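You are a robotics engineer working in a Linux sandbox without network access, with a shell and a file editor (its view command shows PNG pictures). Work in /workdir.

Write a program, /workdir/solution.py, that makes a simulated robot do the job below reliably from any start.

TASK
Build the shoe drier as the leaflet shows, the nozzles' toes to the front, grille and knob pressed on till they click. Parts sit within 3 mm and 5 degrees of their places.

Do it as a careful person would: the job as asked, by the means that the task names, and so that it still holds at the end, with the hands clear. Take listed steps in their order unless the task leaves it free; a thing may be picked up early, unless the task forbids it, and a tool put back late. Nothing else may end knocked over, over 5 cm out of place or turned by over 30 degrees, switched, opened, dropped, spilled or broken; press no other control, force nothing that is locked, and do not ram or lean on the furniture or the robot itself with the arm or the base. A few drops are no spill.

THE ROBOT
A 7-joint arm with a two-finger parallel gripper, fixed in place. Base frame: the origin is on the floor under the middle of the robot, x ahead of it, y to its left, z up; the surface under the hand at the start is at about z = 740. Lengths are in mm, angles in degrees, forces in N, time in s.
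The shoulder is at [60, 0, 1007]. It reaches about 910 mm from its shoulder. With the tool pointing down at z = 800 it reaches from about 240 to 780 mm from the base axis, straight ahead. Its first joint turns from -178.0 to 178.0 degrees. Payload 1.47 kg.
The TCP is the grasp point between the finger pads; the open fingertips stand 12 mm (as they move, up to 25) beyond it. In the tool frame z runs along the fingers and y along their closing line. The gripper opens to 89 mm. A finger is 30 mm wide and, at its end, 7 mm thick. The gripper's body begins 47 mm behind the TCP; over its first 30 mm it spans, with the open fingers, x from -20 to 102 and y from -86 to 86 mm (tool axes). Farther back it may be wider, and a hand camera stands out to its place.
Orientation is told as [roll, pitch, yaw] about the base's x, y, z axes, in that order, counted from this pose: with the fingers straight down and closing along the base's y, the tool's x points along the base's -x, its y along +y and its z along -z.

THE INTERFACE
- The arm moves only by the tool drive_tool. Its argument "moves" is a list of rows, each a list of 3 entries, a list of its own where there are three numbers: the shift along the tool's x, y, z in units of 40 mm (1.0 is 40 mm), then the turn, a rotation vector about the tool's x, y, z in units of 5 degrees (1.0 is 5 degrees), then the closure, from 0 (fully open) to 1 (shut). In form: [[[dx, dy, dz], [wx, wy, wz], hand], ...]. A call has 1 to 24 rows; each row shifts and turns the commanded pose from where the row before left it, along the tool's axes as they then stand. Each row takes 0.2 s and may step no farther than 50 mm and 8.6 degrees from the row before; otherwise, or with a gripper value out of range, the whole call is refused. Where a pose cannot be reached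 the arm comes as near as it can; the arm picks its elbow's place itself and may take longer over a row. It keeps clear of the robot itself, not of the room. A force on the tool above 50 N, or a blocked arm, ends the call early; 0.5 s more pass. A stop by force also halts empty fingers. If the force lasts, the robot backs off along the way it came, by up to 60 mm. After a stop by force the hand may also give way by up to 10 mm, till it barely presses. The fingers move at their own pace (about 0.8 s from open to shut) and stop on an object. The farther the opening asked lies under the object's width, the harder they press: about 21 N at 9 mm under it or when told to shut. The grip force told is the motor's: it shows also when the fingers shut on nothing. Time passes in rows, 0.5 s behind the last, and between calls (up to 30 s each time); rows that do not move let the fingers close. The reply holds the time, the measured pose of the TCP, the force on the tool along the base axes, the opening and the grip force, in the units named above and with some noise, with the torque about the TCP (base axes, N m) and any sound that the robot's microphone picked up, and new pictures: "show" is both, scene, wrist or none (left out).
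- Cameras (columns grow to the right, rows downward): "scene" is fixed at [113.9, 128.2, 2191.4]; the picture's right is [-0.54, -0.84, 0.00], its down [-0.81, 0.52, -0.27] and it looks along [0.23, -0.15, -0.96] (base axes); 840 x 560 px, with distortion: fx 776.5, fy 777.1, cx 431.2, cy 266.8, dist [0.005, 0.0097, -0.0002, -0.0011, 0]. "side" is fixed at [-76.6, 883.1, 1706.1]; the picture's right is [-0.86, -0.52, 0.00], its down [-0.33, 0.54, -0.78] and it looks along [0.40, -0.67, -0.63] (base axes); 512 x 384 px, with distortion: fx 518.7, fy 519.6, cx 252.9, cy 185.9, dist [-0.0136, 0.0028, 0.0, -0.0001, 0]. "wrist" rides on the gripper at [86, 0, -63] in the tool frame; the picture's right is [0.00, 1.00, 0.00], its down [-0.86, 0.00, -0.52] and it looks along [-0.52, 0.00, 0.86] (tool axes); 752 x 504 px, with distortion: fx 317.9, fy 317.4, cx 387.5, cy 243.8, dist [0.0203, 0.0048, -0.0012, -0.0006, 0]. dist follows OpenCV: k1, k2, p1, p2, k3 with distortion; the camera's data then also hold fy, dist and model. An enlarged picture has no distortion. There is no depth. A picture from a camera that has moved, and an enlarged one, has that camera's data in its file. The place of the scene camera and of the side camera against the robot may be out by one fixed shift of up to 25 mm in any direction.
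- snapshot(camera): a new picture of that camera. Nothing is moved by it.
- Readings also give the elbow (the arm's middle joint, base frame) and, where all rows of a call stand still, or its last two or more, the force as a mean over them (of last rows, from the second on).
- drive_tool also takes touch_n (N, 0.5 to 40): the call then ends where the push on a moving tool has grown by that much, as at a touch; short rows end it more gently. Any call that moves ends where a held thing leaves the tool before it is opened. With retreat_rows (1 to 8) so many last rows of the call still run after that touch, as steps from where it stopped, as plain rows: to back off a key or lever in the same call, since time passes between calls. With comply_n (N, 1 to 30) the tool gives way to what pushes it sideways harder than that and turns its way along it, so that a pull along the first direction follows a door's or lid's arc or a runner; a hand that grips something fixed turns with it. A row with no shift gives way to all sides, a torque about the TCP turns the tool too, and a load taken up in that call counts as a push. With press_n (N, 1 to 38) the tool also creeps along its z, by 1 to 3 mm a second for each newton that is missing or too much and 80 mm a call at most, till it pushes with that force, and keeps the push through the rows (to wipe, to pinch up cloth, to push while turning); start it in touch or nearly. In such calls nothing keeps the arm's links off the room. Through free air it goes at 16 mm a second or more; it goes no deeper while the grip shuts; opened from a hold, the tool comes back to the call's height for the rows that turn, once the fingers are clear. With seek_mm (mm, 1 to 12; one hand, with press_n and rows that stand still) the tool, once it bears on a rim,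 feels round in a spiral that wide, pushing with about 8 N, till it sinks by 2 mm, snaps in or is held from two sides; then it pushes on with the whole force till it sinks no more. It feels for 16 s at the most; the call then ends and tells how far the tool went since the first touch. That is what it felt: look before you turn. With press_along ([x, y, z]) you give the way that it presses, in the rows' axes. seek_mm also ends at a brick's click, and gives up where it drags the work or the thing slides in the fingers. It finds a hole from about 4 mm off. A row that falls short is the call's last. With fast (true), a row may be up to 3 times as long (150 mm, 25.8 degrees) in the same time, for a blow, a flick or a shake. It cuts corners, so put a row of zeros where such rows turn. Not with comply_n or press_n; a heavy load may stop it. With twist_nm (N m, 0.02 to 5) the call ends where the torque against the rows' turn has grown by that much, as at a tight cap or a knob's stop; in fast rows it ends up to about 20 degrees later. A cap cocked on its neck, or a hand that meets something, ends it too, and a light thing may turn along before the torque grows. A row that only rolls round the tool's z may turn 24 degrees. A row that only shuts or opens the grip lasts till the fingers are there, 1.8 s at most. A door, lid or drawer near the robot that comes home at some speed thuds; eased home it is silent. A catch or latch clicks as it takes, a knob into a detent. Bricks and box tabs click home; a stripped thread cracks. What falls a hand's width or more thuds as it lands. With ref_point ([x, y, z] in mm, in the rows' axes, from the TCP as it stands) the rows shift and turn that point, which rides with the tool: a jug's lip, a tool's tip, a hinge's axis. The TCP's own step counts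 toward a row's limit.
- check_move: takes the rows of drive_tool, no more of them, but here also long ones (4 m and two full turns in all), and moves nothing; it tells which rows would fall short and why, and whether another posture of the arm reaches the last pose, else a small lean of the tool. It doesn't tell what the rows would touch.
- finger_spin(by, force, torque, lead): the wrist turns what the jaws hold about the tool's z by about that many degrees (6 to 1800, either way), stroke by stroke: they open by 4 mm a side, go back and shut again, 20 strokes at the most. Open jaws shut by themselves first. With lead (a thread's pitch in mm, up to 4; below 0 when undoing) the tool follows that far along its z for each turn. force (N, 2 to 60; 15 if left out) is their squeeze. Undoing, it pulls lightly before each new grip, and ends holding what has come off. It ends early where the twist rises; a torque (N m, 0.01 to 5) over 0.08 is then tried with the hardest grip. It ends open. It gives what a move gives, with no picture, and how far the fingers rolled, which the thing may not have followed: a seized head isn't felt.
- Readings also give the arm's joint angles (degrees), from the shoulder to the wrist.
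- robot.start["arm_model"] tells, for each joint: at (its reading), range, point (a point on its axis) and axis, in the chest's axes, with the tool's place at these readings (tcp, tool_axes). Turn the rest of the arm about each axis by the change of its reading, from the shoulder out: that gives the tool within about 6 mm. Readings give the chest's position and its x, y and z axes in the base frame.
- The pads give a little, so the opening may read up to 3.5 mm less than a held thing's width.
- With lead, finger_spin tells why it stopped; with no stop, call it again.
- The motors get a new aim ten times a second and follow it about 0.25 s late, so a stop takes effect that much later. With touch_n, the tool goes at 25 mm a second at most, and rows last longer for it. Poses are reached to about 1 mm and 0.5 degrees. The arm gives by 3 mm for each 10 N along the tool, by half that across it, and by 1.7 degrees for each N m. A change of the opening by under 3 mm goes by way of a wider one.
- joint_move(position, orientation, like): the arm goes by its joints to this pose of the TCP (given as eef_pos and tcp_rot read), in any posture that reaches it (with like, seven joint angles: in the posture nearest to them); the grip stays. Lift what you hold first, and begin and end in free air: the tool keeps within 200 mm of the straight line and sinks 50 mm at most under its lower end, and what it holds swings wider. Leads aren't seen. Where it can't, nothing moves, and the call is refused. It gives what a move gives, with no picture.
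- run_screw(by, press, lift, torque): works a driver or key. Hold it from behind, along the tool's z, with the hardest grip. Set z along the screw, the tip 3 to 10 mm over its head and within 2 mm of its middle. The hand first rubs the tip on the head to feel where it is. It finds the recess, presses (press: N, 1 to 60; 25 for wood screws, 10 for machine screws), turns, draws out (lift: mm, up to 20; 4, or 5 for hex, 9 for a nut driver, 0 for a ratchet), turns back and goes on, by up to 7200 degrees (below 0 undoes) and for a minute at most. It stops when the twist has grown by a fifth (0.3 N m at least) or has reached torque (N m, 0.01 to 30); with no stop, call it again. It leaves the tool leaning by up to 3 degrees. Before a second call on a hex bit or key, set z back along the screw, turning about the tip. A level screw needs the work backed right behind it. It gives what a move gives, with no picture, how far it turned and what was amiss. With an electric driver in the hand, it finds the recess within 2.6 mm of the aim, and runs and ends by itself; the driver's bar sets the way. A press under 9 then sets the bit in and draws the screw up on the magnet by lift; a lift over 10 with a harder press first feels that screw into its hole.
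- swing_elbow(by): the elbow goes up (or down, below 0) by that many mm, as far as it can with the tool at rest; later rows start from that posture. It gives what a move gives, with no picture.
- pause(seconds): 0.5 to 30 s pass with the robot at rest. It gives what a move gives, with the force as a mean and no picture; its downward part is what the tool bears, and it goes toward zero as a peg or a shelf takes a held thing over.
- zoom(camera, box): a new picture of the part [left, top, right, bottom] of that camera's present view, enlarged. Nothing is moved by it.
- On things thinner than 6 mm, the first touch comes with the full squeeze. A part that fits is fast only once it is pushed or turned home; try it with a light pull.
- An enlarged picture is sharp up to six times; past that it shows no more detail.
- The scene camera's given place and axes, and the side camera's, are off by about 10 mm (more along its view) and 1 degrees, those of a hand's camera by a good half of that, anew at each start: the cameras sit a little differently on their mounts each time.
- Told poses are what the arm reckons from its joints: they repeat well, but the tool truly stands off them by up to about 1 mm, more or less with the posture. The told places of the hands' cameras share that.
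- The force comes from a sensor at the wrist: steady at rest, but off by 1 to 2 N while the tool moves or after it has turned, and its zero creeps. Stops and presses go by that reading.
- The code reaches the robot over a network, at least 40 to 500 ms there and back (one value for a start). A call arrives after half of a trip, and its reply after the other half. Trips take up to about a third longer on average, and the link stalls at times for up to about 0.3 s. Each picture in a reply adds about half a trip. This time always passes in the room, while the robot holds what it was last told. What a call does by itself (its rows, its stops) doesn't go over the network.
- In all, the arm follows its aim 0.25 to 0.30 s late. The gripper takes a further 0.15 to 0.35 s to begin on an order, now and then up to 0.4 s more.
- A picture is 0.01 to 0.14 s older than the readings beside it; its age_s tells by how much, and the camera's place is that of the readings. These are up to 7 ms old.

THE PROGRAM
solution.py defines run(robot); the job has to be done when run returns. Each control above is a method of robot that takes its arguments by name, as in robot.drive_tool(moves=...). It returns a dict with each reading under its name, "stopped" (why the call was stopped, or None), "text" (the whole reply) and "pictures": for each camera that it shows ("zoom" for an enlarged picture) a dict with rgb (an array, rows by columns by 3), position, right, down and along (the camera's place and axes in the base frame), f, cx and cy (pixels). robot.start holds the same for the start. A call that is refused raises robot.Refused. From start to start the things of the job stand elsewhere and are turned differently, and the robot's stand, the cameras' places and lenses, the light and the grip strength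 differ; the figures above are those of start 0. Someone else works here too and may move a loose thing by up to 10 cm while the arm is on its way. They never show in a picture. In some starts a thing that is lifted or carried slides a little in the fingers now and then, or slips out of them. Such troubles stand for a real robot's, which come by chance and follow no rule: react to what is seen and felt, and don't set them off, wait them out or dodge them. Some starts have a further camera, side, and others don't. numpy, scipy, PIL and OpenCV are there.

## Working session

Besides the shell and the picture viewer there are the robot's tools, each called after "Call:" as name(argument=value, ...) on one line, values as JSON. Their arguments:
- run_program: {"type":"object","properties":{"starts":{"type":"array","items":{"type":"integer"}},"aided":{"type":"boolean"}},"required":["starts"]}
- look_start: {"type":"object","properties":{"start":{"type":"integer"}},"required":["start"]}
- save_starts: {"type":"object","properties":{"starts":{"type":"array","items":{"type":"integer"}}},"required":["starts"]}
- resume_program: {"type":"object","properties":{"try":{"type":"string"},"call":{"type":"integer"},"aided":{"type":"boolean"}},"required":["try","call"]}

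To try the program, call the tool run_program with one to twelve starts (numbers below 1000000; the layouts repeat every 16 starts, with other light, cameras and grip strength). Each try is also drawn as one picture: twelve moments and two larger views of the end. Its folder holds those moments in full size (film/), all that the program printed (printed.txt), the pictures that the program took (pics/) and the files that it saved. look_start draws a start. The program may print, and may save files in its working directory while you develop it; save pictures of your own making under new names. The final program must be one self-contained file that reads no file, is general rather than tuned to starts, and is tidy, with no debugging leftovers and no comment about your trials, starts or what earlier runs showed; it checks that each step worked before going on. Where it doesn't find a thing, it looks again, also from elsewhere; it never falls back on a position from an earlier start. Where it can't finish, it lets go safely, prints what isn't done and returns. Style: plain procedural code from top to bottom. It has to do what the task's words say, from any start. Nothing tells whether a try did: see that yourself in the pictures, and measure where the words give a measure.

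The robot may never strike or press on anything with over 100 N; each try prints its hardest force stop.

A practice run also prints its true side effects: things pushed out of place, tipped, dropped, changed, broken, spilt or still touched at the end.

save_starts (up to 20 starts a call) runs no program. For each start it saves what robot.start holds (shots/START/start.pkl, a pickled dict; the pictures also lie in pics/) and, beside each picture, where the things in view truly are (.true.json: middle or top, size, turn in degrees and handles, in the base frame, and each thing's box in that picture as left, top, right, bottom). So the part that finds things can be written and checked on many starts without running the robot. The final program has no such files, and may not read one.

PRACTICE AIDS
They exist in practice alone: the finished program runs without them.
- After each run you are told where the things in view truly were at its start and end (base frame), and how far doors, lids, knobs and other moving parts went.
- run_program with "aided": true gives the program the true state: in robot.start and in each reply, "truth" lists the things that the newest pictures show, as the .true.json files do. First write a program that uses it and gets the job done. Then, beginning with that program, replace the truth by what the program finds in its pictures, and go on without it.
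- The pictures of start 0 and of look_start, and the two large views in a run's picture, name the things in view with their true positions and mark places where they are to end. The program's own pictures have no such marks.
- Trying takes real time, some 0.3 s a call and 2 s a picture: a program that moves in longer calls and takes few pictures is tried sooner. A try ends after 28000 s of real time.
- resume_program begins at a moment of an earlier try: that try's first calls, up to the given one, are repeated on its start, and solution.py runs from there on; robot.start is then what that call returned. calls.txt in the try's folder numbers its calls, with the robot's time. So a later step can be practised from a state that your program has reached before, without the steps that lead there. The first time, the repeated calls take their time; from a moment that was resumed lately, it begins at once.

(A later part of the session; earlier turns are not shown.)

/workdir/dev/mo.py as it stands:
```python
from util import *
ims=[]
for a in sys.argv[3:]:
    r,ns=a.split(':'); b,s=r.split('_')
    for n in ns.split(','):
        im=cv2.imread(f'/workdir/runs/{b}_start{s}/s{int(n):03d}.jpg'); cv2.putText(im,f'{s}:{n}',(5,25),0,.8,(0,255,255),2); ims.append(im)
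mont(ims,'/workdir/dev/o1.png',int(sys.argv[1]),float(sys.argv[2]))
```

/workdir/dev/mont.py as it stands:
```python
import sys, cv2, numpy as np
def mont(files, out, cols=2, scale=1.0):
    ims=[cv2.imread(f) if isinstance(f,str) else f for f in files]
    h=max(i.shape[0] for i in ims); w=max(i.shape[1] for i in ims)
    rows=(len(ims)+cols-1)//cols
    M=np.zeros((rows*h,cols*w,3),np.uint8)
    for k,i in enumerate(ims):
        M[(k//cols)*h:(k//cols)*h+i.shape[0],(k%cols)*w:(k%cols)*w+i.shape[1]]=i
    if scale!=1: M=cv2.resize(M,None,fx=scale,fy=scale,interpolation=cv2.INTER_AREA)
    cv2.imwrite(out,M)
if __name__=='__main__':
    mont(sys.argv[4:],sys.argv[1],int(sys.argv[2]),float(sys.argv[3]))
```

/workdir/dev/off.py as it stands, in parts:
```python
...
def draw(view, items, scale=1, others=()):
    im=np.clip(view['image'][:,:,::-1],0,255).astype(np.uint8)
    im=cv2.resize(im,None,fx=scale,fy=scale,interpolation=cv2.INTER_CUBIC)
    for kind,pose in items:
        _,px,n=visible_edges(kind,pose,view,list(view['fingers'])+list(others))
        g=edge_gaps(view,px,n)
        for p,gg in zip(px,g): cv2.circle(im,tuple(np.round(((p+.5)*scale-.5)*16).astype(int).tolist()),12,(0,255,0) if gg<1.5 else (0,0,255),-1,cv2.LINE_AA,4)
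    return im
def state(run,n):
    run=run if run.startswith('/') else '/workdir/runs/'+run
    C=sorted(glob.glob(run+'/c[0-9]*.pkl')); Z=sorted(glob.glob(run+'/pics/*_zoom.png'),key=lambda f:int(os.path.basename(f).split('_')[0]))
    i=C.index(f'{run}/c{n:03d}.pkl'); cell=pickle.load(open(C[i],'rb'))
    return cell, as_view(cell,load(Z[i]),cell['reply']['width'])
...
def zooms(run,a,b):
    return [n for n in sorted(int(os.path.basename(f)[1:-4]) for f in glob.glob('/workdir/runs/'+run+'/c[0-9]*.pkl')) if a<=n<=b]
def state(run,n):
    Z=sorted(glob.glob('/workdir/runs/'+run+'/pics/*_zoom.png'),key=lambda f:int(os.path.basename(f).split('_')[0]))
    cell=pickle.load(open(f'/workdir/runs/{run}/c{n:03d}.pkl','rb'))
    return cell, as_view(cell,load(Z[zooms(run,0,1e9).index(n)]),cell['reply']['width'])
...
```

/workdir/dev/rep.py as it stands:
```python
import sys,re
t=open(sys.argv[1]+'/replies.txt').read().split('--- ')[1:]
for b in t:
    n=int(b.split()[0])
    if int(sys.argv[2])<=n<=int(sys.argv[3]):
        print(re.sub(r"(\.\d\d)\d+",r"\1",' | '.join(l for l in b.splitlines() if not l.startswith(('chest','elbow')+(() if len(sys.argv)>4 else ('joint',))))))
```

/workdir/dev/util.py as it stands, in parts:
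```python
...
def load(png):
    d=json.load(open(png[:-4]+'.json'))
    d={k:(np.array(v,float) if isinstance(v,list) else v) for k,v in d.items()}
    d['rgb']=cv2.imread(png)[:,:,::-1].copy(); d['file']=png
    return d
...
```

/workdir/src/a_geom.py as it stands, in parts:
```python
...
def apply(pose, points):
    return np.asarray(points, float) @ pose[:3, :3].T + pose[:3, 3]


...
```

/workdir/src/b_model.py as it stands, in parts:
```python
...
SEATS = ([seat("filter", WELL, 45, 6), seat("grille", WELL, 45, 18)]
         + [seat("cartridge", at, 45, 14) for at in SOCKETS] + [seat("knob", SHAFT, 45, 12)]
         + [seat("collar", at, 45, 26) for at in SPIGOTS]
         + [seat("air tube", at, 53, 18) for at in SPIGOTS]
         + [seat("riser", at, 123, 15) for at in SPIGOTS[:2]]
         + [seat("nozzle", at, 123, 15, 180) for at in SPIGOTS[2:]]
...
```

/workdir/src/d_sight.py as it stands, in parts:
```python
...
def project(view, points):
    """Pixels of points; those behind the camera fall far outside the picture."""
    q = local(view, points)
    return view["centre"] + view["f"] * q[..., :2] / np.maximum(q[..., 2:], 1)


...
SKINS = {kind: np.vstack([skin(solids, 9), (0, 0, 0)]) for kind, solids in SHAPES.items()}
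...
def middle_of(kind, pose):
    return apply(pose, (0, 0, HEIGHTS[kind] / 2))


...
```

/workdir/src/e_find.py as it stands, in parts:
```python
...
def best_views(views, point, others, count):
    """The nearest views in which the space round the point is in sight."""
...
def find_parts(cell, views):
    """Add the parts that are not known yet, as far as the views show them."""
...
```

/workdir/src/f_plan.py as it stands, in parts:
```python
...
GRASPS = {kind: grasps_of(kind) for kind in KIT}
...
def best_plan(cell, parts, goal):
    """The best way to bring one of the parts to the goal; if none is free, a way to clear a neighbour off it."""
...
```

```bash
cd /workdir && for s in 2 18 34 50; do echo == $s; grep -v " fit " runs/017_start$s/log.txt | cut -c1-190; done
```

```text
== 2
 67   66.9 SURVEY 10 {}
 67   66.9 TRY lying 25 7.44 [-0.32  0.94 -0.13]
 75  103.0 see nozzle 0.80 [ 0.15  0.19 -2.1 ] 5.21 s001.jpg
 79  110.2 closed 20.40 25 [ 0.54  0.51 -0.61] [0.2  0.11 0.18] [0.60 0.30 0.00] 27.60
 81  112.2 grip nozzle [0.76 0.74 0.66 0.65 0.79 0.67 0.16 0.15] [-0.76 -1.12 -0.09] [ 0.18  1.56 -1.1 ] s002.jpg
 85  118.2 grip nozzle [0.85 0.88 0.82] [-0.32 -0.23  0.54] [-0.24 -0.49 -0.47] s003.jpg
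 87  122.7 lowered [0.16 0.47 0.12] [0.00 0.40 0.00] True
 90  125.5 see nozzle 0.81 [-0.23  4.23 -3.4 ] 6.66 s004.jpg
 90  125.5 RESULT True
 90  125.5 TRY standing 75 13.81 [ 0.21  0.82 -0.53]
 98  137.8 see nozzle 0.96 [-0.43 -1.64  2.24] 6.84 s005.jpg
102  144.4 closed 72.00 75 [0.56 0.26 0.89] [-0.01  0.03  0.11] [0.50 0.00 1.20] 22.20
104  146.4 grip nozzle [0.95 0.94 0.93] [-0.09 -0.24  0.49] [-0.16  0.56  0.79] s006.jpg
108  152.8 grip nozzle [0.89 0.91 0.87] [-0.39  0.58  1.31] [-0.    1.66 -0.71] s007.jpg
110  157.0 lowered [ 0.31 -0.07  0.32] [0.70 -0.50 1.10] True
113  160.2 see nozzle 0.91 [-1.17  1.41  0.  ] 0.00 s008.jpg
113  160.2 RESULT True
113  160.2 TRY lying 36 inf [0. 0. 1.]
113  160.2 TRY standing 36 inf [0. 0. 1.]
113  160.2 TRY lying 36 inf [0. 0. 1.]
113  160.2 TRY standing 25 inf [-0.93  0.   -0.37]
113  160.2 TRY lying 36 inf [0. 0. 1.]
113  160.2 TRY lying 63 inf [-1.  0. -0.]
113  160.2 TRY lying 36 inf [0. 0. 1.]
113  160.2 TRY standing 75 5.57 [ 0.37  0.21 -0.91]
121  188.0 see nozzle 0.85 [ 0.2  0.2 -0. ] 0.00 s009.jpg
125  194.9 closed 72.00 75 [-0.63 -0.27  0.07] [ 0.16 -0.26 -0.12] [0.20 -0.10 0.30] 27.40
127  196.7 grip nozzle [0.90 0.89 0.80] [-0.09 -0.7   0.41] [ 0.88 -0.54  0.45] s010.jpg
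131  200.9 grip nozzle [0.90 0.90 0.87] [-0.02 -0.15  0.14] [0.02 0.01 0.54] s011.jpg
133  204.8 lowered [ 0.45  0.44 -0.45] [0.30 0.60 0.00] True
136  207.6 see nozzle 0.89 [ 0.03 -0.29  0.  ] 0.00 s012.jpg
136  207.6 RESULT True
136  207.6 TRY lying 36 inf [0. 0. 1.]
136  207.6 TRY standing 36 inf [0. 0. 1.]
136  207.6 TRY lying 36 inf [0. 0. 1.]
136  207.6 TRY standing 25 inf [-0.93  0.   -0.37]
137  215.4 END cpu 66.54
== 18
 67   73.0 stray nozzle [ 572.32 -148.31  775.68] 982 3
 67   73.0 stray nozzle [667.77 271.75 773.36] 860 3
 67   73.0 stray nozzle [ 488.32 -151.17  774.07] 771 3
 67   73.0 stray nozzle [ 510.3  -267.57  775.28] 692 3
 67   73.0 SURVEY 10 {}
 67   73.0 TRY lying 25 7.29 [-0.32  0.94 -0.13]
 75  112.1 see nozzle 0.80 [ 0.13 -0.18  2.34] 0.65 s001.jpg
 79  119.5 closed 20.40 25 [ 0.1  -0.24  0.09] [ 0.22 -0.08 -0.04] [-0.20 0.20 0.00] 28.10
 81  121.3 grip nozzle [0.78 0.77 0.75 0.71 0.69 0.70 0.17 0.13] [-0.12 -0.81  0.29] [-0.27  0.76 -0.25] s002.jpg
 86  128.5 grip nozzle [0.79 0.77 0.70 0.68 0.67 0.67 0.13 0.14] [-0.15 -0.08  0.2 ] [-0.06 -0.07 -0.16] s003.jpg
 88  132.8 lowered [-0.04 -0.56  0.79] [0.10 -0.20 -0.50] True
 91  135.7 see nozzle 0.80 [-1.15  3.09 -5.03] 7.80 s004.jpg
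 91  135.7 RESULT True
 91  135.7 TRY standing 75 13.75 [ 0.21  0.82 -0.53]
 99  147.9 see nozzle 0.97 [-0.17 -2.38  3.95] 7.37 s005.jpg
103  155.0 closed 72.00 75 [ 1.13 -0.44  0.16] [-0.04  0.26 -0.09] [0.00 0.30 1.30] 22.60
105  156.8 grip nozzle [0.90 0.94 0.91] [1.17 0.3  4.44] [ 0.42  6.65 -0.58] s006.jpg
109  163.3 grip nozzle [0.91 0.90 0.90] [-0.06  0.17  0.13] [-0.14  0.2  -0.14] s007.jpg
111  167.7 lowered [ 0.98 -0.2   0.25] [0.20 0.00 0.40] True
114  171.0 see nozzle 0.96 [ 0.37  4.23 -0.  ] 0.00 s008.jpg
114  171.0 RESULT True
114  171.0 TRY lying 36 inf [0. 0. 1.]
114  171.0 TRY standing 36 inf [0. 0. 1.]
114  171.0 TRY lying 36 inf [0. 0. 1.]
114  171.0 TRY standing 25 inf [-0.93  0.   -0.37]
114  171.0 TRY lying 36 inf [0. 0. 1.]
114  171.0 TRY lying 63 inf [-1.  0. -0.]
114  171.0 TRY lying 36 inf [0. 0. 1.]
114  171.0 TRY standing 75 5.57 [ 0.37  0.21 -0.91]
122  192.4 see nozzle 0.95 [ 0.23 -0.66 -0.  ] 0.00 s009.jpg
126  199.7 closed 72.00 75 [-0.23 -0.43 -0.4 ] [-0.02 -0.13  0.36] [0.00 -0.10 0.20] 27.80
128  201.7 grip nozzle [0.95 0.92 0.89] [-0.37 -0.49  0.33] [ 0.57 -0.31  0.64] s010.jpg
132  206.4 grip nozzle [0.94 0.92 0.89] [-0.12 -0.03  0.22] [-0.03  0.18  0.46] s011.jpg
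134  211.0 lowered [ 0.34 -0.13 -0.47] [-0.80 -0.10 0.40] True
137  214.3 see nozzle 0.90 [ 0.19 -0.62  0.  ] 0.00 s012.jpg
137  214.3 RESULT True
137  214.3 TRY lying 36 inf [0. 0. 1.]
137  214.3 TRY standing 36 inf [0. 0. 1.]
137  214.3 TRY lying 36 inf [0. 0. 1.]
137  214.3 TRY standing 25 inf [-0.93  0.   -0.37]
138  223.2 END cpu 125.28
== 34
 67   69.1 stray nozzle [ 571.52 -148.65  774.93] 1004 3
 67   69.1 stray nozzle [669.05 271.73 771.95] 887 3
 67   69.1 stray nozzle [ 494.21 -269.46  773.56] 807 2
 67   69.1 stray nozzle [593.88 270.57 767.12] 736 3
 67   69.1 SURVEY 10 {}
 67   69.1 TRY lying 25 7.45 [-0.32  0.94 -0.13]
 75  108.0 see nozzle 0.82 [ 0.21 -0.47 -2.93] 5.42 s001.jpg
 79  114.7 closed 20.50 25 [ 0.54 -0.08  0.56] [ 0.11  0.33 -0.16] [0.00 0.00 0.00] 24.40
 81  116.5 grip nozzle [0.82 0.80 0.77] [-0.01 -0.8  -0.1 ] [ 0.52  0.59 -0.15] s002.jpg
 86  123.4 grip nozzle [0.79 0.80 0.79] [-0.74 -0.42  1.  ] [-0.32 -0.8  -0.57] s003.jpg
 88  127.7 lowered [ 0.04 -0.11  0.23] [0.20 -0.10 -0.30] True
 91  130.8 see nozzle 0.75 [-0.6   2.71 -5.16] 6.92 s004.jpg
 91  130.8 RESULT True
 91  130.8 TRY standing 75 inf [ 0.37  0.   -0.93]
 91  130.8 TRY standing 36 inf [0. 0. 1.]
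 91  130.8 TRY standing 25 inf [-0.93  0.   -0.37]
 91  130.8 TRY lying 63 inf [-1.  0. -0.]
 91  130.8 TRY standing 75 inf [ 0.37  0.   -0.93]
 91  130.8 TRY standing 36 inf [0. 0. 1.]
 91  130.8 TRY standing 25 inf [-0.93  0.   -0.37]
 92  145.2 END cpu 104.02
== 50
 67   79.9 SURVEY 10 {}
 67   79.9 TRY lying 25 7.45 [-0.32  0.94 -0.13]
 75  114.6 see nozzle 0.72 [ 1.06  1.31 -0.  ] 0.10 s001.jpg
 79  122.4 closed 20.50 25 [-0.19  0.1   0.64] [ 0.04 -0.31 -0.09] [0.00 0.00 -0.10] 27.60
 81  124.5 grip nozzle [0.74 0.70 0.69 0.66 0.58 0.51 0.25 0.17] [ 0.09 -0.42  0.15] [ 0.02 -0.29 -0.13] s002.jpg
 86  132.3 grip nozzle [0.74 0.68 0.67 0.66 0.61 0.64 0.28 0.10] [-0.17 -0.18  0.2 ] [ 0.12 -0.08 -0.08] s003.jpg
 88  137.1 lowered [-0.23  0.06 -0.05] [0.20 0.00 0.00] True
 91  140.2 see nozzle 0.81 [-1.34  0.94 -4.57] 8.10 s004.jpg
 91  140.2 RESULT True
 91  140.2 TRY standing 75 13.58 [ 0.21  0.82 -0.53]
 99  153.3 see nozzle 0.96 [-0.29 -1.51  2.66] 7.61 s005.jpg
103  161.0 closed 72.00 75 [1.39 0.19 0.46] [ 0.08  0.03 -0.17] [0.50 -0.30 1.20] 22.00
105  163.0 grip nozzle [0.90 0.89 0.87] [-0.04 -0.28  0.16] [-0.28  0.44  0.48] s006.jpg
109  169.9 grip nozzle [0.87 0.88 0.90] [-1.1   0.53  2.72] [-0.18  2.3  -0.56] s007.jpg
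111  174.6 lowered [ 0.1   0.19 -0.16] [0.00 0.30 0.30] True
114  177.7 see nozzle 0.93 [-1.34  2.64 -0.  ] 0.00 s008.jpg
114  177.7 RESULT True
114  177.7 TRY lying 36 inf [0. 0. 1.]
114  177.7 TRY standing 36 inf [0. 0. 1.]
114  177.7 TRY lying 36 inf [0. 0. 1.]
114  177.7 TRY standing 25 inf [-0.93  0.   -0.37]
114  177.7 TRY lying 36 inf [0. 0. 1.]
114  177.7 TRY lying 63 inf [-1.  0. -0.]
114  177.7 TRY lying 36 inf [0. 0. 1.]
114  177.7 TRY standing 75 5.57 [ 0.37  0.21 -0.91]
122  202.9 see nozzle 0.94 [-0.28 -0.32  0.  ] 0.00 s009.jpg
126  210.5 closed 71.50 75 [-0.12  0.32  0.24] [ 0.05 -0.09 -0.  ] [-0.60 0.20 2.80] 27.40
128  212.6 grip nozzle [0.90 0.94 0.91] [-0.6  -0.4  -0.17] [0.8  0.27 0.27] s010.jpg
132  217.4 grip nozzle [0.95 0.93 0.88] [-0.15 -0.17  0.16] [0.24 0.   0.39] s011.jpg
134  222.1 lowered [ 0.02 -0.3  -0.08] [-0.50 0.50 0.40] True
137  225.8 see nozzle 0.97 [-0.1 -1.3  0. ] 0.00 s012.jpg
137  225.8 RESULT True
137  225.8 TRY lying 36 inf [0. 0. 1.]
137  225.8 TRY standing 36 inf [0. 0. 1.]
137  225.8 TRY lying 36 inf [0. 0. 1.]
137  225.8 TRY standing 25 inf [-0.93  0.   -0.37]
138  234.0 END cpu 62.15
```

```bash
cd /workdir/dev && export OMP_NUM_THREADS=1; cat > t23.py <<'E'
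from off import *
for run in ('017_start2','017_start18','017_start50'):
    for n in zooms(run,68,140):
        c=pickle.load(open(f'/workdir/runs/{run}/c{n:03d}.pkl','rb'))
        P=[p for p in c['parts'] if p['kind']=='nozzle']; p=min(P,key=lambda p:p['pose'][2,2])
        if p['pose'][2,2]<.5: print(run,n,p['pose'][2,:3].round(2), (apply(p['pose'],SKINS['nozzle'])[:,2].min()-c['bench'][2,3]).round(1), middle_of('nozzle',p['pose']).round(1))
E
python t23.py; python mo.py 3 0.55 017_50:4,5,8,9,10,12
```

```text
017_start2 71 [ 0.18 -0.98 -0.04] -0.0 [ 584.3 -145.6  768.2]
017_start2 75 [ 0.18 -0.98 -0.04] -0.0 [ 584.3 -145.6  768.2]
017_start2 81 [ 0.13 -0.99  0.05] 0.0 [ 585.4 -145.7  769.1]
017_start2 85 [ 0.13 -0.99  0.05] 0.0 [ 585.4 -145.7  769.1]
017_start2 90 [ 0.18 -0.98 -0.04] 0.0 [492.  270.2 768.2]
017_start2 94 [ 0.16 -0.98  0.06] -0.9 [493.1 273.  768.3]
017_start2 98 [ 0.16 -0.98  0.06] -0.9 [493.1 273.  768.3]
017_start2 104 [ 0.17 -0.98 -0.04] -1.2 [491.3 272.9 767. ]
017_start2 108 [ 0.17 -0.98 -0.04] -1.2 [491.3 272.9 767. ]
017_start18 71 [ 0.2  -0.98  0.02] -2.0 [ 583.9 -144.8  766.6]
017_start18 75 [ 0.2  -0.98  0.02] -2.0 [ 583.9 -144.8  766.6]
017_start18 81 [ 0.14 -0.99  0.03] 0.3 [ 584.  -144.9  769.3]
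017_start18 86 [ 0.14 -0.99  0.03] 0.3 [ 584.  -144.9  769.3]
017_start18 91 [ 0.18 -0.98 -0.04] 0.0 [491.1 270.3 768.4]
017_start18 95 [ 0.2  -0.98  0.08] -2.2 [491.6 271.7 767.3]
017_start18 99 [ 0.2  -0.98  0.08] -2.2 [491.6 271.7 767.3]
017_start18 105 [ 0.18 -0.98 -0.04] -1.1 [490.1 270.7 767.3]
017_start18 109 [ 0.18 -0.98 -0.04] -1.1 [490.1 270.7 767.3]
017_start50 71 [ 0.18 -0.98 -0.04] -0.0 [ 582.8 -147.7  767.9]
017_start50 75 [ 0.18 -0.98 -0.04] -0.0 [ 582.8 -147.7  767.9]
017_start50 81 [ 0.18 -0.98 -0.04] -0.0 [ 583.9 -146.4  767.9]
017_start50 86 [ 0.18 -0.98 -0.04] -0.0 [ 583.9 -146.4  767.9]
017_start50 91 [ 0.18 -0.98 -0.04] 0.0 [491.9 268.4 767.9]
017_start50 95 [ 0.14 -0.99  0.09] -1.7 [491.7 268.2 767.9]
017_start50 99 [ 0.14 -0.99  0.09] -1.7 [491.7 268.2 767.9]
017_start50 105 [ 0.16 -0.99 -0.02] -1.4 [490.  268.2 766.5]
017_start50 109 [ 0.16 -0.99 -0.02] -1.4 [490.  268.2 766.5]
```

View /workdir/dev/o1.png

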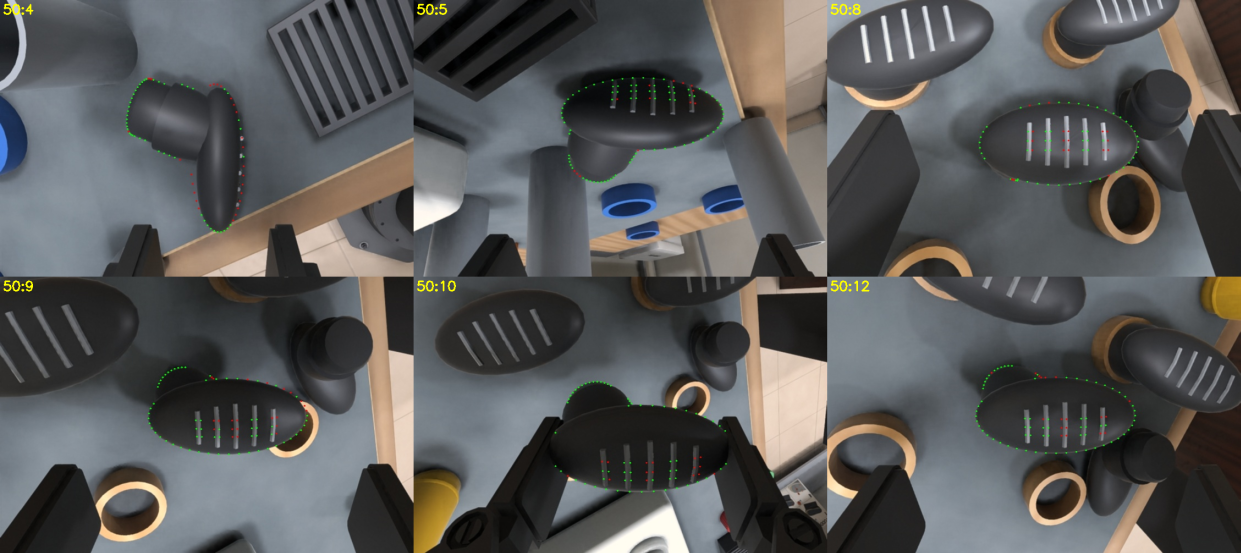

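```bash
cd /workdir/dev && python mo.py 3 0.55 017_50:1,2,3,6,7 017_2:8; grep -n "heard\|sound" ../runs/017_start50/replies.txt | head; cd ..; python dev/rep.py runs/017_start50 68 115 | cut -c1-200
```

```text
68 drive_tool rows=1 {} | time: 106.4 | eef_pos: [661.7, -341.4, 1033.9] | tcp_rot: [-1.2, 29.0, -150.7] | force: [3.9, -3.0, -1.2] | mean force: [3.82, -2.77, -1.05] | torque: [0.43, 0.42, 0.33] | wi
69 joint_move rows=0 {'position': [543.05, -137.08, 989.57], 'orientation': [1.27e-14, 31.09, 165.00], 'like': [-15.85, -12.30, -0.06, 139.05, 1.20, 22.15, -1.90]} | time: 108.9 | eef_pos: [542.4, -13
70 drive_tool rows=1 {} | time: 109.8 | eef_pos: [543.9, -137.0, 990.0] | tcp_rot: [-0.3, 30.9, 165.0] | force: [4.6, -2.8, -1.2] | torque: [0.33, 0.49, 0.12] | width: 88.8 | gripper_force: 0.2
71 zoom rows=0 {'camera': 'wrist', 'box': [0, 0, 752, 504]} | 1.01 times; it has an f, cx and cy of its own
72 drive_tool rows=1 {} | time: 111.8 | eef_pos: [543.8, -136.9, 989.8] | tcp_rot: [-0.3, 30.8, 165.0] | force: [4.4, -2.9, -1.2] | mean force: [4.39, -2.72, -1.27] | torque: [0.35, 0.46, 0.13] | widt
73 joint_move rows=0 {'position': [545.42, -170.64, 884.57], 'orientation': [-6.01, 11.30, -174.86], 'like': [-24.96, 9.64, 2.28, 121.77, 15.23, 42.39, -39.16]} | time: 113.5 | eef_pos: [545.3, -171.5
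74 drive_tool rows=2 {} | time: 114.6 | eef_pos: [545.7, -169.7, 852.7] | tcp_rot: [-5.9, 11.0, -174.9] | force: [3.3, -2.8, -1.4] | torque: [0.42, 0.42, 0.12] | width: 36.8 | gripper_force: 0.0
75 zoom rows=0 {'camera': 'wrist', 'box': [155, 51, 583, 338]} | 1.76 times; it has an f, cx and cy of its own
76 drive_tool rows=3 {} | time: 116.8 | eef_pos: [546.0, -167.1, 836.8] | tcp_rot: [-6.0, 11.5, -174.9] | force: [3.7, -2.9, -1.4] | torque: [0.43, 0.48, 0.15] | width: 36.8 | gripper_force: 0.1
77 drive_tool rows=9 {'touch_n': 6} | time: 119.3 | eef_pos: [546.0, -162.4, 793.4] | tcp_rot: [-6.0, 11.6, -174.9] | force: [-0.1, 0.2, -0.1] | torque: [-0.03, -0.01, 0.0] | width: 36.8 | gripper_for
78 drive_tool rows=1 {} | time: 121.2 | eef_pos: [546.0, -162.6, 793.4] | tcp_rot: [-6.0, 11.6, -174.9] | force: [0.1, 0.2, 0.3] | mean force: [0.13, 0.13, 0.18] | torque: [-0.04, 0.02, -0.02] | width
79 drive_tool rows=2 {} | time: 122.4 | eef_pos: [546.0, -162.6, 793.4] | tcp_rot: [-6.0, 11.6, -174.9] | force: [0.0, 0.0, -0.1] | mean force: [0.07, 0.2, 0.13] | torque: [0.02, -0.01, 0.0] | width: 
80 drive_tool rows=7 {} | time: 124.5 | eef_pos: [547.1, -168.8, 853.3] | tcp_rot: [-6.0, 11.6, -175.0] | force: [0.0, 0.0, -0.5] | torque: [0.0, 0.01, -0.01] | width: 20.5 | gripper_force: 27.6
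81 zoom rows=0 {'camera': 'wrist', 'box': [60, 28, 658, 430]} | 1.26 times; it has an f, cx and cy of its own
82 drive_tool rows=3 {} | time: 126.8 | eef_pos: [547.3, -168.2, 898.3] | tcp_rot: [-6.0, 11.6, -174.9] | force: [-0.2, 0.2, -0.4] | torque: [-0.03, -0.03, -0.02] | width: 20.5 | gripper_force: 28.3
83 joint_move rows=0 {'position': [549.93, 67.56, 896.50], 'orientation': [-2.97, 7.24, 167.22], 'like': [7.35, 4.50, 0.39, 126.14, 0.33, 41.53, 20.11]} | time: 128.9 | eef_pos: [549.6, 68.3, 896.7] |
84 joint_move rows=0 {'position': [450.81, 276.83, 898.49], 'orientation': [-6.03, 11.88, 149.19], 'like': [39.37, 0.62, -1.29, 131.35, -14.10, 38.85, 78.57]} | time: 130.9 | eef_pos: [450.3, 276.9, 8
85 drive_tool rows=3 {} | time: 132.3 | eef_pos: [452.0, 277.0, 828.1] | tcp_rot: [-6.2, 11.9, 149.0] | force: [0.3, 0.2, -0.4] | torque: [-0.01, 0.04, -0.01] | width: 20.5 | gripper_force: 27.8
86 zoom rows=0 {'camera': 'wrist', 'box': [59, 28, 657, 429]} | 1.27 times; it has an f, cx and cy of its own
87 drive_tool rows=6 {'touch_n': 8} | time: 135.1 | eef_pos: [450.6, 277.9, 799.8] | tcp_rot: [-6.2, 11.9, 149.0] | force: [-0.6, 0.0, -0.1] | torque: [0.0, -0.06, 0.01] | width: 20.5 | gripper_force:
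88 drive_tool rows=7 {'touch_n': 6} | time: 137.1 | eef_pos: [450.7, 277.5, 793.4] | tcp_rot: [-5.8, 12.3, 149.1] | force: [0.2, 0.0, 0.0] | torque: [0.02, 0.01, 0.02] | width: 20.5 | gripper_force: 2
89 drive_tool rows=1 {} | time: 138.5 | eef_pos: [450.6, 277.4, 793.4] | tcp_rot: [-5.8, 12.3, 149.1] | force: [0.2, -0.1, 0.2] | mean force: [-0.07, -0.01, 0.18] | torque: [0.02, 0.04, 0.01] | width:
90 drive_tool rows=5 {} | time: 140.2 | eef_pos: [448.2, 271.5, 852.8] | tcp_rot: [-5.8, 12.3, 149.1] | force: [-0.1, 0.0, -0.3] | torque: [-0.01, -0.02, -0.01] | width: 37.2 | gripper_force: 0.0
91 zoom rows=0 {'camera': 'wrist', 'box': [154, 56, 578, 341]} | 1.78 times; it has an f, cx and cy of its own
92 drive_tool rows=2 {} | time: 144.6 | eef_pos: [448.0, 272.4, 874.3] | tcp_rot: [-5.9, 12.3, 149.3] | force: [-0.4, -0.1, 0.0] | torque: [0.03, -0.06, 0.0] | width: 88.8 | gripper_force: 0.0
93 joint_move rows=0 {'position': [456.11, 247.68, 989.56], 'orientation': [0.0, 31.09, -150.00], 'like': [31.91, -19.37, 0.23, 145.46, -2.69, 22.85, 4.37]} | time: 147.1 | eef_pos: [456.2, 247.2, 989
94 drive_tool rows=1 {} | time: 148.0 | eef_pos: [456.0, 248.3, 989.6] | tcp_rot: [-0.1, 31.1, -150.1] | force: [0.4, 0.1, 0.0] | torque: [-0.02, 0.06, 0.01] | width: 88.8 | gripper_force: 0.0
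95 zoom rows=0 {'camera': 'wrist', 'box': [0, 0, 752, 504]} | 1.01 times; it has an f, cx and cy of its own
96 drive_tool rows=1 {} | time: 149.4 | eef_pos: [456.0, 248.3, 989.6] | tcp_rot: [-0.1, 31.1, -150.1] | force: [0.6, -0.1, 0.1] | mean force: [0.49, -0.03, 0.21] | torque: [0.01, 0.09, 0.02] | width:
97 joint_move rows=0 {'position': [483.46, 260.72, 882.68], 'orientation': [11.43, -32.50, 56.71], 'like': [20.91, 3.28, 4.24, 134.88, 56.16, 32.06, 98.72]} | time: 152.2 | eef_pos: [483.7, 260.0, 883
98 drive_tool rows=2 {} | time: 153.3 | eef_pos: [483.1, 261.6, 843.1] | tcp_rot: [11.2, -32.5, 57.0] | force: [-3.4, 1.6, 0.9] | torque: [-0.27, -0.4, -0.3] | width: 88.8 | gripper_force: 0.0
99 zoom rows=0 {'camera': 'wrist', 'box': [95, 26, 603, 367]} | 1.49 times; it has an f, cx and cy of its own
100 drive_tool rows=3 {} | time: 155.6 | eef_pos: [477.4, 262.8, 826.4] | tcp_rot: [10.9, -39.4, 53.6] | force: [-3.5, 2.0, 1.1] | torque: [-0.33, -0.35, -0.38] | width: 88.8 | gripper_force: 0.1
101 drive_tool rows=10 {'touch_n': 6} | time: 158.3 | eef_pos: [472.2, 266.0, 782.3] | tcp_rot: [10.9, -39.4, 53.6] | force: [-0.3, -0.1, -0.1] | torque: [0.01, -0.05, -0.02] | width: 88.8 | gripper_f
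102 drive_tool rows=1 {} | time: 159.8 | eef_pos: [472.3, 266.0, 782.7] | tcp_rot: [10.9, -39.4, 53.5] | force: [0.2, -0.2, 0.9] | mean force: [-0.09, -0.14, 0.37] | torque: [0.0, -0.03, -0.01] | widt
103 drive_tool rows=2 {} | time: 161.0 | eef_pos: [472.3, 266.0, 782.7] | tcp_rot: [10.9, -39.4, 53.5] | force: [0.5, -0.3, 1.2] | mean force: [0.21, -0.16, 1.01] | torque: [0.03, 0.0, 0.02] | width: 
104 drive_tool rows=6 {} | time: 163.0 | eef_pos: [479.1, 260.8, 841.6] | tcp_rot: [10.9, -39.3, 53.5] | force: [0.1, 0.0, -0.4] | torque: [-0.01, 0.01, -0.01] | width: 72.0 | gripper_force: 22.5
105 zoom rows=0 {'camera': 'wrist', 'box': [50, 114, 632, 504]} | 1.30 times; it has an f, cx and cy of its own
106 drive_tool rows=4 {} | time: 165.4 | eef_pos: [479.3, 260.9, 939.2] | tcp_rot: [10.9, -39.4, 53.5] | force: [-0.3, -0.2, -0.9] | torque: [0.08, -0.07, -0.03] | width: 72.0 | gripper_force: 22.4
107 joint_move rows=0 {'position': [564.52, -164.05, 952.14], 'orientation': [35.02, 48.75, 100.69], 'like': [6.48, 35.60, -6.42, 81.87, -42.20, 98.36, 103.38]} | time: 168.4 | eef_pos: [564.3, -164.1
108 drive_tool rows=4 {} | time: 169.9 | eef_pos: [564.6, -163.9, 835.0] | tcp_rot: [35.0, 48.6, 100.8] | force: [3.3, -1.3, -1.4] | torque: [-0.01, 0.34, -0.43] | width: 72.0 | gripper_force: 22.3
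109 zoom rows=0 {'camera': 'wrist', 'box': [50, 114, 631, 504]} | 1.30 times; it has an f, cx and cy of its own
110 drive_tool rows=6 {'touch_n': 8} | time: 172.4 | eef_pos: [565.8, -163.3, 808.7] | tcp_rot: [32.9, 47.0, 98.0] | force: [-0.1, 0.1, 0.0] | torque: [0.03, -0.04, 0.02] | width: 72.0 | gripper_force
111 drive_tool rows=7 {'touch_n': 6} | time: 174.6 | eef_pos: [565.9, -163.7, 802.2] | tcp_rot: [32.8, 47.0, 98.0] | force: [0.0, 0.3, 0.3] | torque: [-0.06, 0.0, 0.02] | width: 72.0 | gripper_force: 
112 drive_tool rows=1 {} | time: 175.9 | eef_pos: [565.9, -163.7, 802.2] | tcp_rot: [32.8, 47.0, 98.0] | force: [-0.4, 0.4, -0.3] | mean force: [-0.1, 0.14, -0.12] | torque: [-0.06, -0.02, 0.06] | wid
113 drive_tool rows=5 {} | time: 177.7 | eef_pos: [586.8, -170.2, 858.5] | tcp_rot: [32.8, 47.0, 97.9] | force: [0.0, 0.2, -0.4] | torque: [-0.06, 0.03, 0.01] | width: 86.8 | gripper_force: 0.1
114 zoom rows=0 {'camera': 'wrist', 'box': [150, 204, 563, 480]} | 1.84 times; it has an f, cx and cy of its own
115 drive_tool rows=2 {} | time: 196.2 | eef_pos: [586.5, -170.5, 891.6] | tcp_rot: [32.8, 47.0, 97.9] | force: [-0.1, 0.0, 0.0] | torque: [0.0, -0.01, 0.01] | width: 86.8 | gripper_force: 0.1
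```

View /workdir/dev/o1.png

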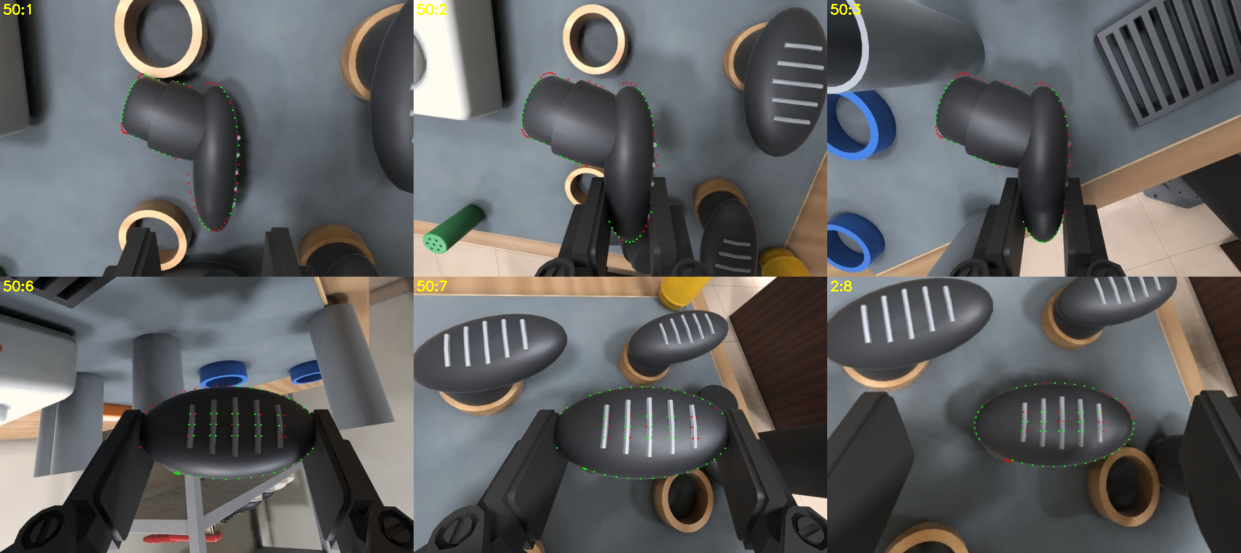

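View /workdir/runs/017_start50/film.png

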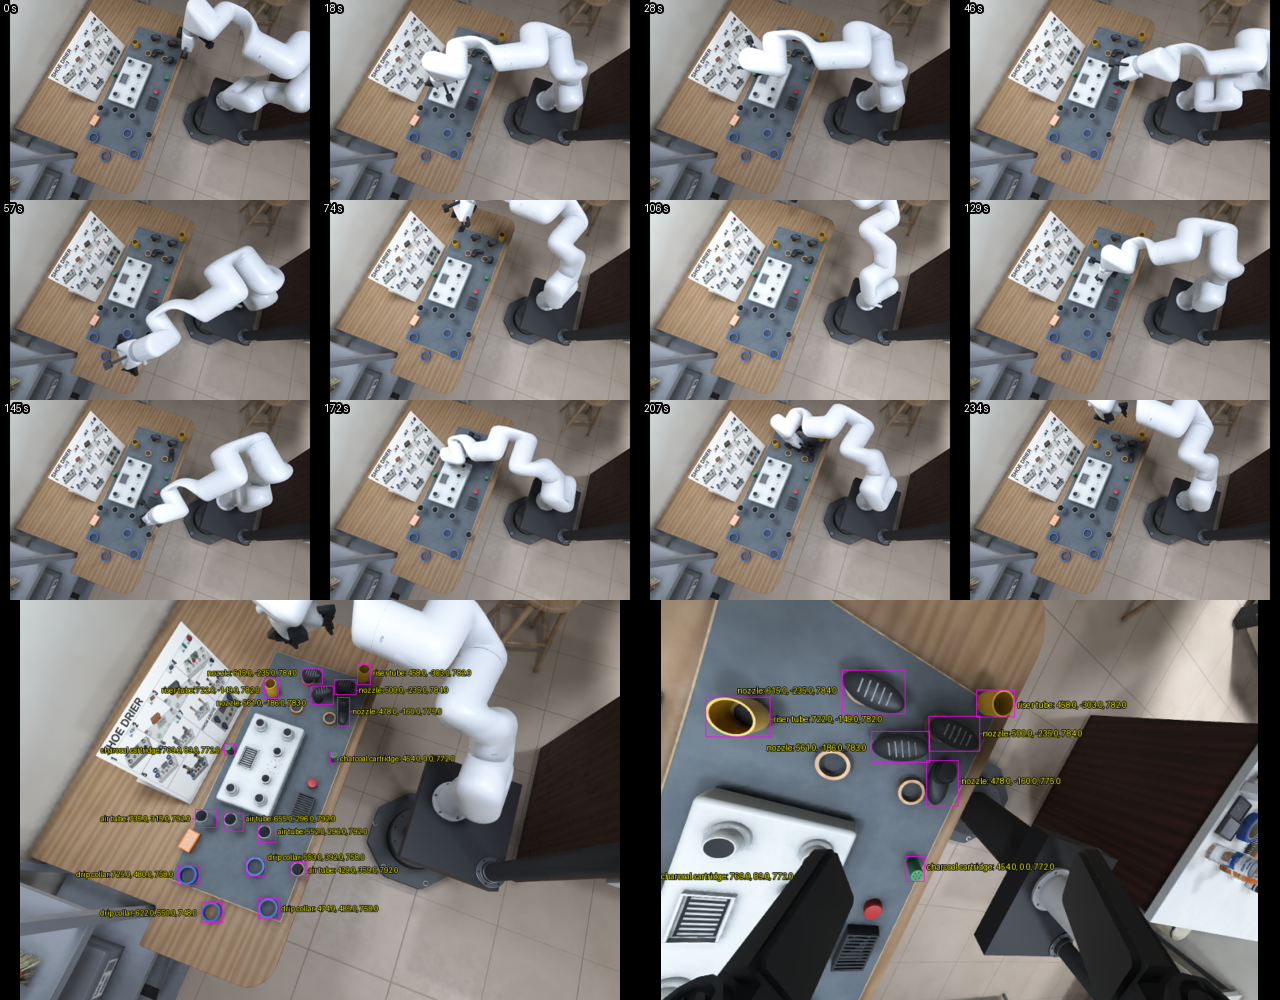

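```bash
cd /workdir/dev && ls ../runs/017_start50/film ../runs/017_start50/pics | tr '\n' ' '; python - <<'E'
from util import *
import os
F=sorted(glob.glob('../runs/017_start50/film/*'))
ims=[cv2.resize(cv2.imread(f)[40:260,400:730],(752,504)) for f in F[5:9]]
Z=sorted(glob.glob('../runs/017_start50/pics/*_zoom.png'))
ims+=[cv2.resize(cv2.imread(f),(752,504)) for f in Z[-15:-11]]
Z=sorted(glob.glob('../runs/017_start2/pics/*_zoom.png'))
ims+=[cv2.resize(cv2.imread(f),(752,504)) for f in Z[-13:-12]]
mont(ims,'o1.png',3,0.6)
E
```

```text
../runs/017_start50/film: 00_0s.png 01_18s.png 02_28s.png 03_46s.png 04_57s.png 05_74s.png 06_106s.png 07_129s.png 08_145s.png 09_172s.png 10_207s.png 11_234s.png  ../runs/017_start50/pics: 000_scene.json 000_scene.png 000_side.json 000_side.png 000_wrist.json 000_wrist.png 002_zoom.json 002_zoom.png 007_zoom.json 007_zoom.png 012_zoom.json 012_zoom.png 017_zoom.json 017_zoom.png 022_zoom.json 022_zoom.png 026_zoom.json 026_zoom.png 031_zoom.json 031_zoom.png 037_zoom.json 037_zoom.png 042_zoom.json 042_zoom.png 047_zoom.json 047_zoom.png 052_zoom.json 052_zoom.png 057_zoom.json 057_zoom.png 061_zoom.json 061_zoom.png 066_zoom.json 066_zoom.png 071_zoom.json 071_zoom.png 076_zoom.json 076_zoom.png 081_zoom.json 081_zoom.png 086_zoom.json 086_zoom.png 091_zoom.json 091_zoom.png 098_zoom.json 098_zoom.png 104_zoom.json 104_zoom.png 110_zoom.json 110_zoom.png 115_zoom.json 115_zoom.png 120_zoom.json 120_zoom.png 127_zoom.json 127_zoom.png 131_zoom.json 131_zoom.png 137_zoom.json 137_zoom.png 142_zoom.json 142_zoom.png 146_zoom.json 146_zoom.png 153_zoom.json 153_zoom.png 157_zoom.json 157_zoom.png 163_zoom.json 163_zoom.png 
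```

View /workdir/dev/o1.png

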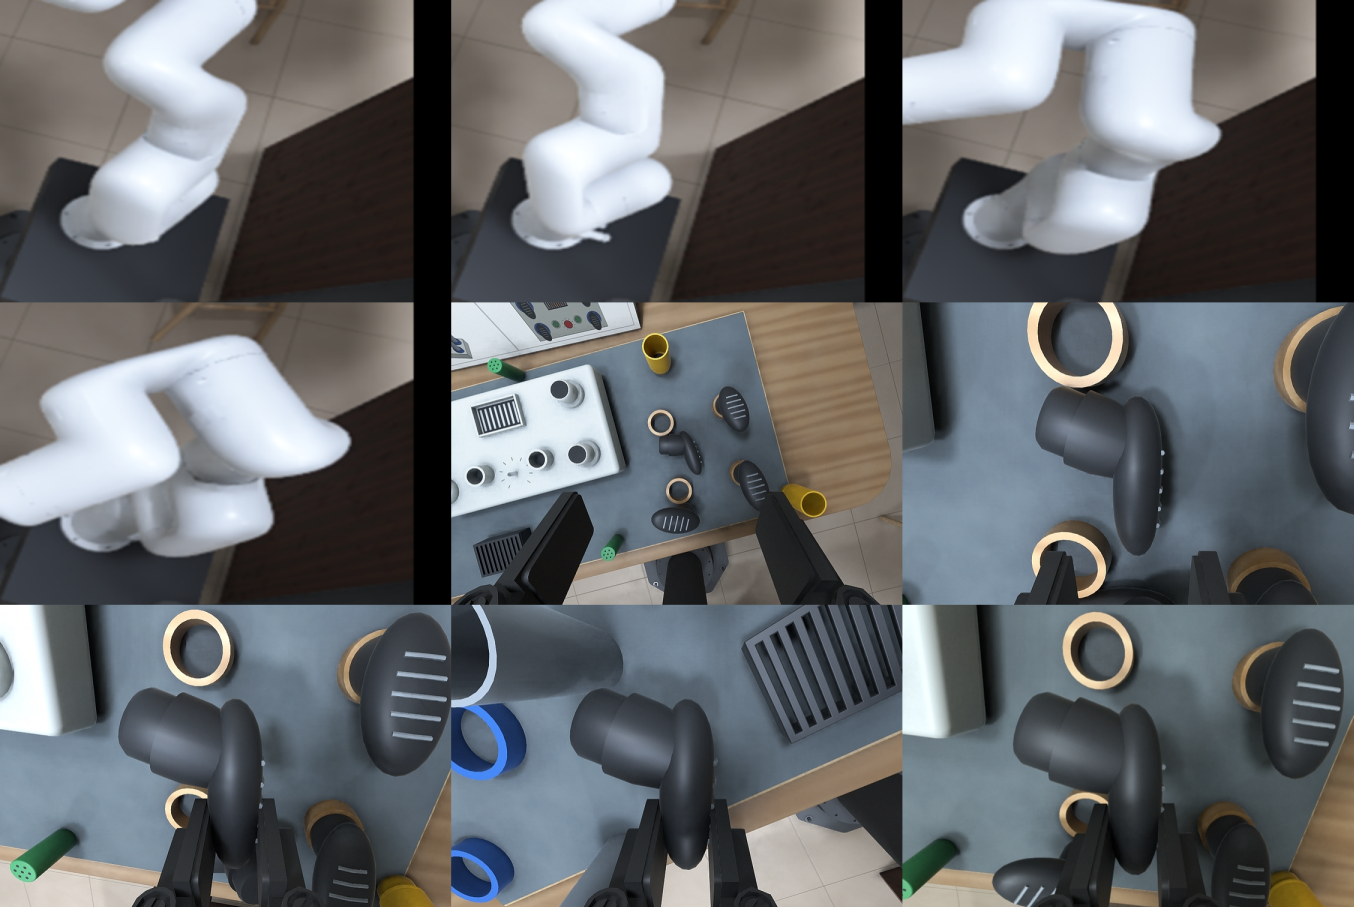

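```bash
cd /workdir/dev && export OMP_NUM_THREADS=1; cat > t24.py <<'E'
import off
from off import *
run='017_start50'; S=[state(run,n) for n in (114,122,126,137)]+[state(run,zooms(run,115,121)[0])]; cell=S[3][0]; views=[v for _,v in S]
cell['parts']=[p for p in cell['parts'] if not(p['kind']=='nozzle' and norm(p['pose'][:2,3]-(473,-125))<30)]; n=len(cell['parts'])
t=time.time(); find_parts(cell,views); print(len(views),time.time()-t)
new=[(p['kind'],p['pose']) for p in cell['parts'][n:]]; ims=[]
for k,p in new:
    for v in best_views(views,p[:3,3],[],3):
        c=(project(v,middle_of(k,p))*2).astype(int); im=cv2.copyMakeBorder(draw(v,[(k,p)],2),200,200,200,200,0); ims.append(im[c[1]:c[1]+400,c[0]:c[0]+400])
if ims: mont(ims,'o1.png',3,0.9)
pickle.dump(cell,open('cell_ud.pkl','wb'))
goal=cell['base']@SEATS[-4]['pose']; cell['failed']=[]
for p in cell['parts'][n:]:
  for it in range(5):
    w=best_plan(cell,[p],goal)
    if w is None: print('none'); break
    G=GRASPS[w['part']['kind']]; print('plan',w['part'] is p,round(w['cost'],1),G['widths'][w['grasp']],G['poses'][w['grasp']][:3,2],None if w['station'] is None else w['station'][2])
    if w['station'] is None: break
    w['part']['pose']=w['station']
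E
python t24.py 2>&1 | cut -c1-150 | head -50
```

```text
Traceback (most recent call last):
  File "/workdir/dev/t24.py", line 3, in <module>
    run='017_start50'; S=[state(run,n) for n in (114,122,126,137)]+[state(run,zooms(run,115,121)[0])]; cell=S[3][0]; views=[v for _,v in S]
                          ~~~~~^^^^^^^
  File "/workdir/dev/off.py", line 29, in state
    cell=pickle.load(open(f'/workdir/runs/{run}/c{n:03d}.pkl','rb'))
                     ~~~~^^^^^^^^^^^^^^^^^^^^^^^^^^^^^^^^^^^^^^^^^^
FileNotFoundError: [Errno 2] No such file or directory: '/workdir/runs/017_start50/c126.pkl'
```

```bash
cd /workdir/dev && export OMP_NUM_THREADS=1; sed -i 's/114,122,126,137/114,122,128,137/' t24.py; python t24.py 2>&1 | cut -c1-150 | head -50
```

```text
fit nozzle standing 0.32 False [ 475.37 -174.26  775.33] [0.21 0.19 0.96]
fit nozzle standing 0.21 False [ 484.31 -158.87  780.4 ] [ 0.05 -0.24  0.97]
fit nozzle lying 0.32 False [ 475.37 -174.26  775.33] [0.21 0.19 0.96]
fit nozzle lying 0.26 False [ 467.25 -156.37  767.94] [ 0.18  0.98 -0.04]
fit nozzle lying 0.24 True [ 524.94 -189.59  769.66] [ 0.27 -0.96  0.02]
fit nozzle lying 0.21 False [ 484.31 -158.87  780.4 ] [ 0.05 -0.24  0.97]
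fit nozzle lying 0.18 False [ 463.32 -190.72  775.02] [0.03 0.95 0.3 ]
stray nozzle [ 487.79 -181.74  775.34] 206 3
stray nozzle [ 407.74 -155.79  767.98] 111 3
stray nozzle [ 536.91 -210.88  773.79] 79 3
stray nozzle [ 547.89 -152.61  773.1 ] 59 3
fit nozzle leaning 0.64 False [ 480.02 -171.73  769.56] [ 0.42 -0.04 -0.91]
fit nozzle leaning 0.53 True [ 510.52 -236.46  788.05] [-0.67  0.08 -0.74]
fit nozzle leaning 0.43 True [ 507.3  -229.59  765.61] [-0.01  0.48 -0.88]
fit nozzle leaning 0.43 True [ 478.06 -172.58  772.48] [ 0.41  0.28 -0.87]
fit nozzle leaning 0.38 True [ 479.67 -167.64  772.77] [0.82 0.51 0.26]
fit nozzle leaning 0.38 False [ 399.23 -164.68  789.29] [-0.95  0.24 -0.17]
fit nozzle leaning 0.35 False [ 406.85 -166.42  780.94] [-0.72  0.67 -0.17]
fit nozzle leaning 0.33 False [ 399.83 -161.9   785.08] [0.7  0.06 0.71]
fit nozzle leaning 0.32 True [ 475.37 -174.26  775.33] [0.21 0.19 0.96]
fit nozzle leaning 0.32 True [ 539.71 -168.73  792.68] [-0.42 -0.04  0.91]
fit nozzle leaning 0.31 True [ 484.9  -170.26  777.25] [-0.    0.55 -0.83]
fit nozzle leaning 0.3 False [ 406.51 -167.13  776.16] [-0.32  0.93 -0.17]
fit nozzle leaning 0.28 True [ 517.1  -226.71  791.02] [-0.73 -0.67 -0.17]
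fit nozzle leaning 0.26 True [ 467.25 -156.37  767.94] [ 0.18  0.98 -0.04]
fit nozzle leaning 0.25 True [ 540.9  -173.75  784.7 ] [-0.2   0.37  0.91]
fit nozzle leaning 0.24 True [ 524.94 -189.59  769.66] [ 0.27 -0.96  0.02]
fit nozzle leaning 0.21 True [ 484.31 -158.87  780.4 ] [ 0.05 -0.24  0.97]
fit nozzle leaning 0.2 False [ 534.44 -204.11  771.31] [ 0.56 -0.6  -0.57]
fit nozzle leaning 0.19 True [ 533.76 -170.1   788.04] [-0.13 -0.01 -0.99]
fit nozzle leaning 0.18 True [ 463.32 -190.72  775.02] [0.03 0.95 0.3 ]
fit nozzle leaning 0.15 True [ 533.28 -178.36  782.6 ] [-0.08  0.25 -0.96]
5 43.70768618583679
none
```

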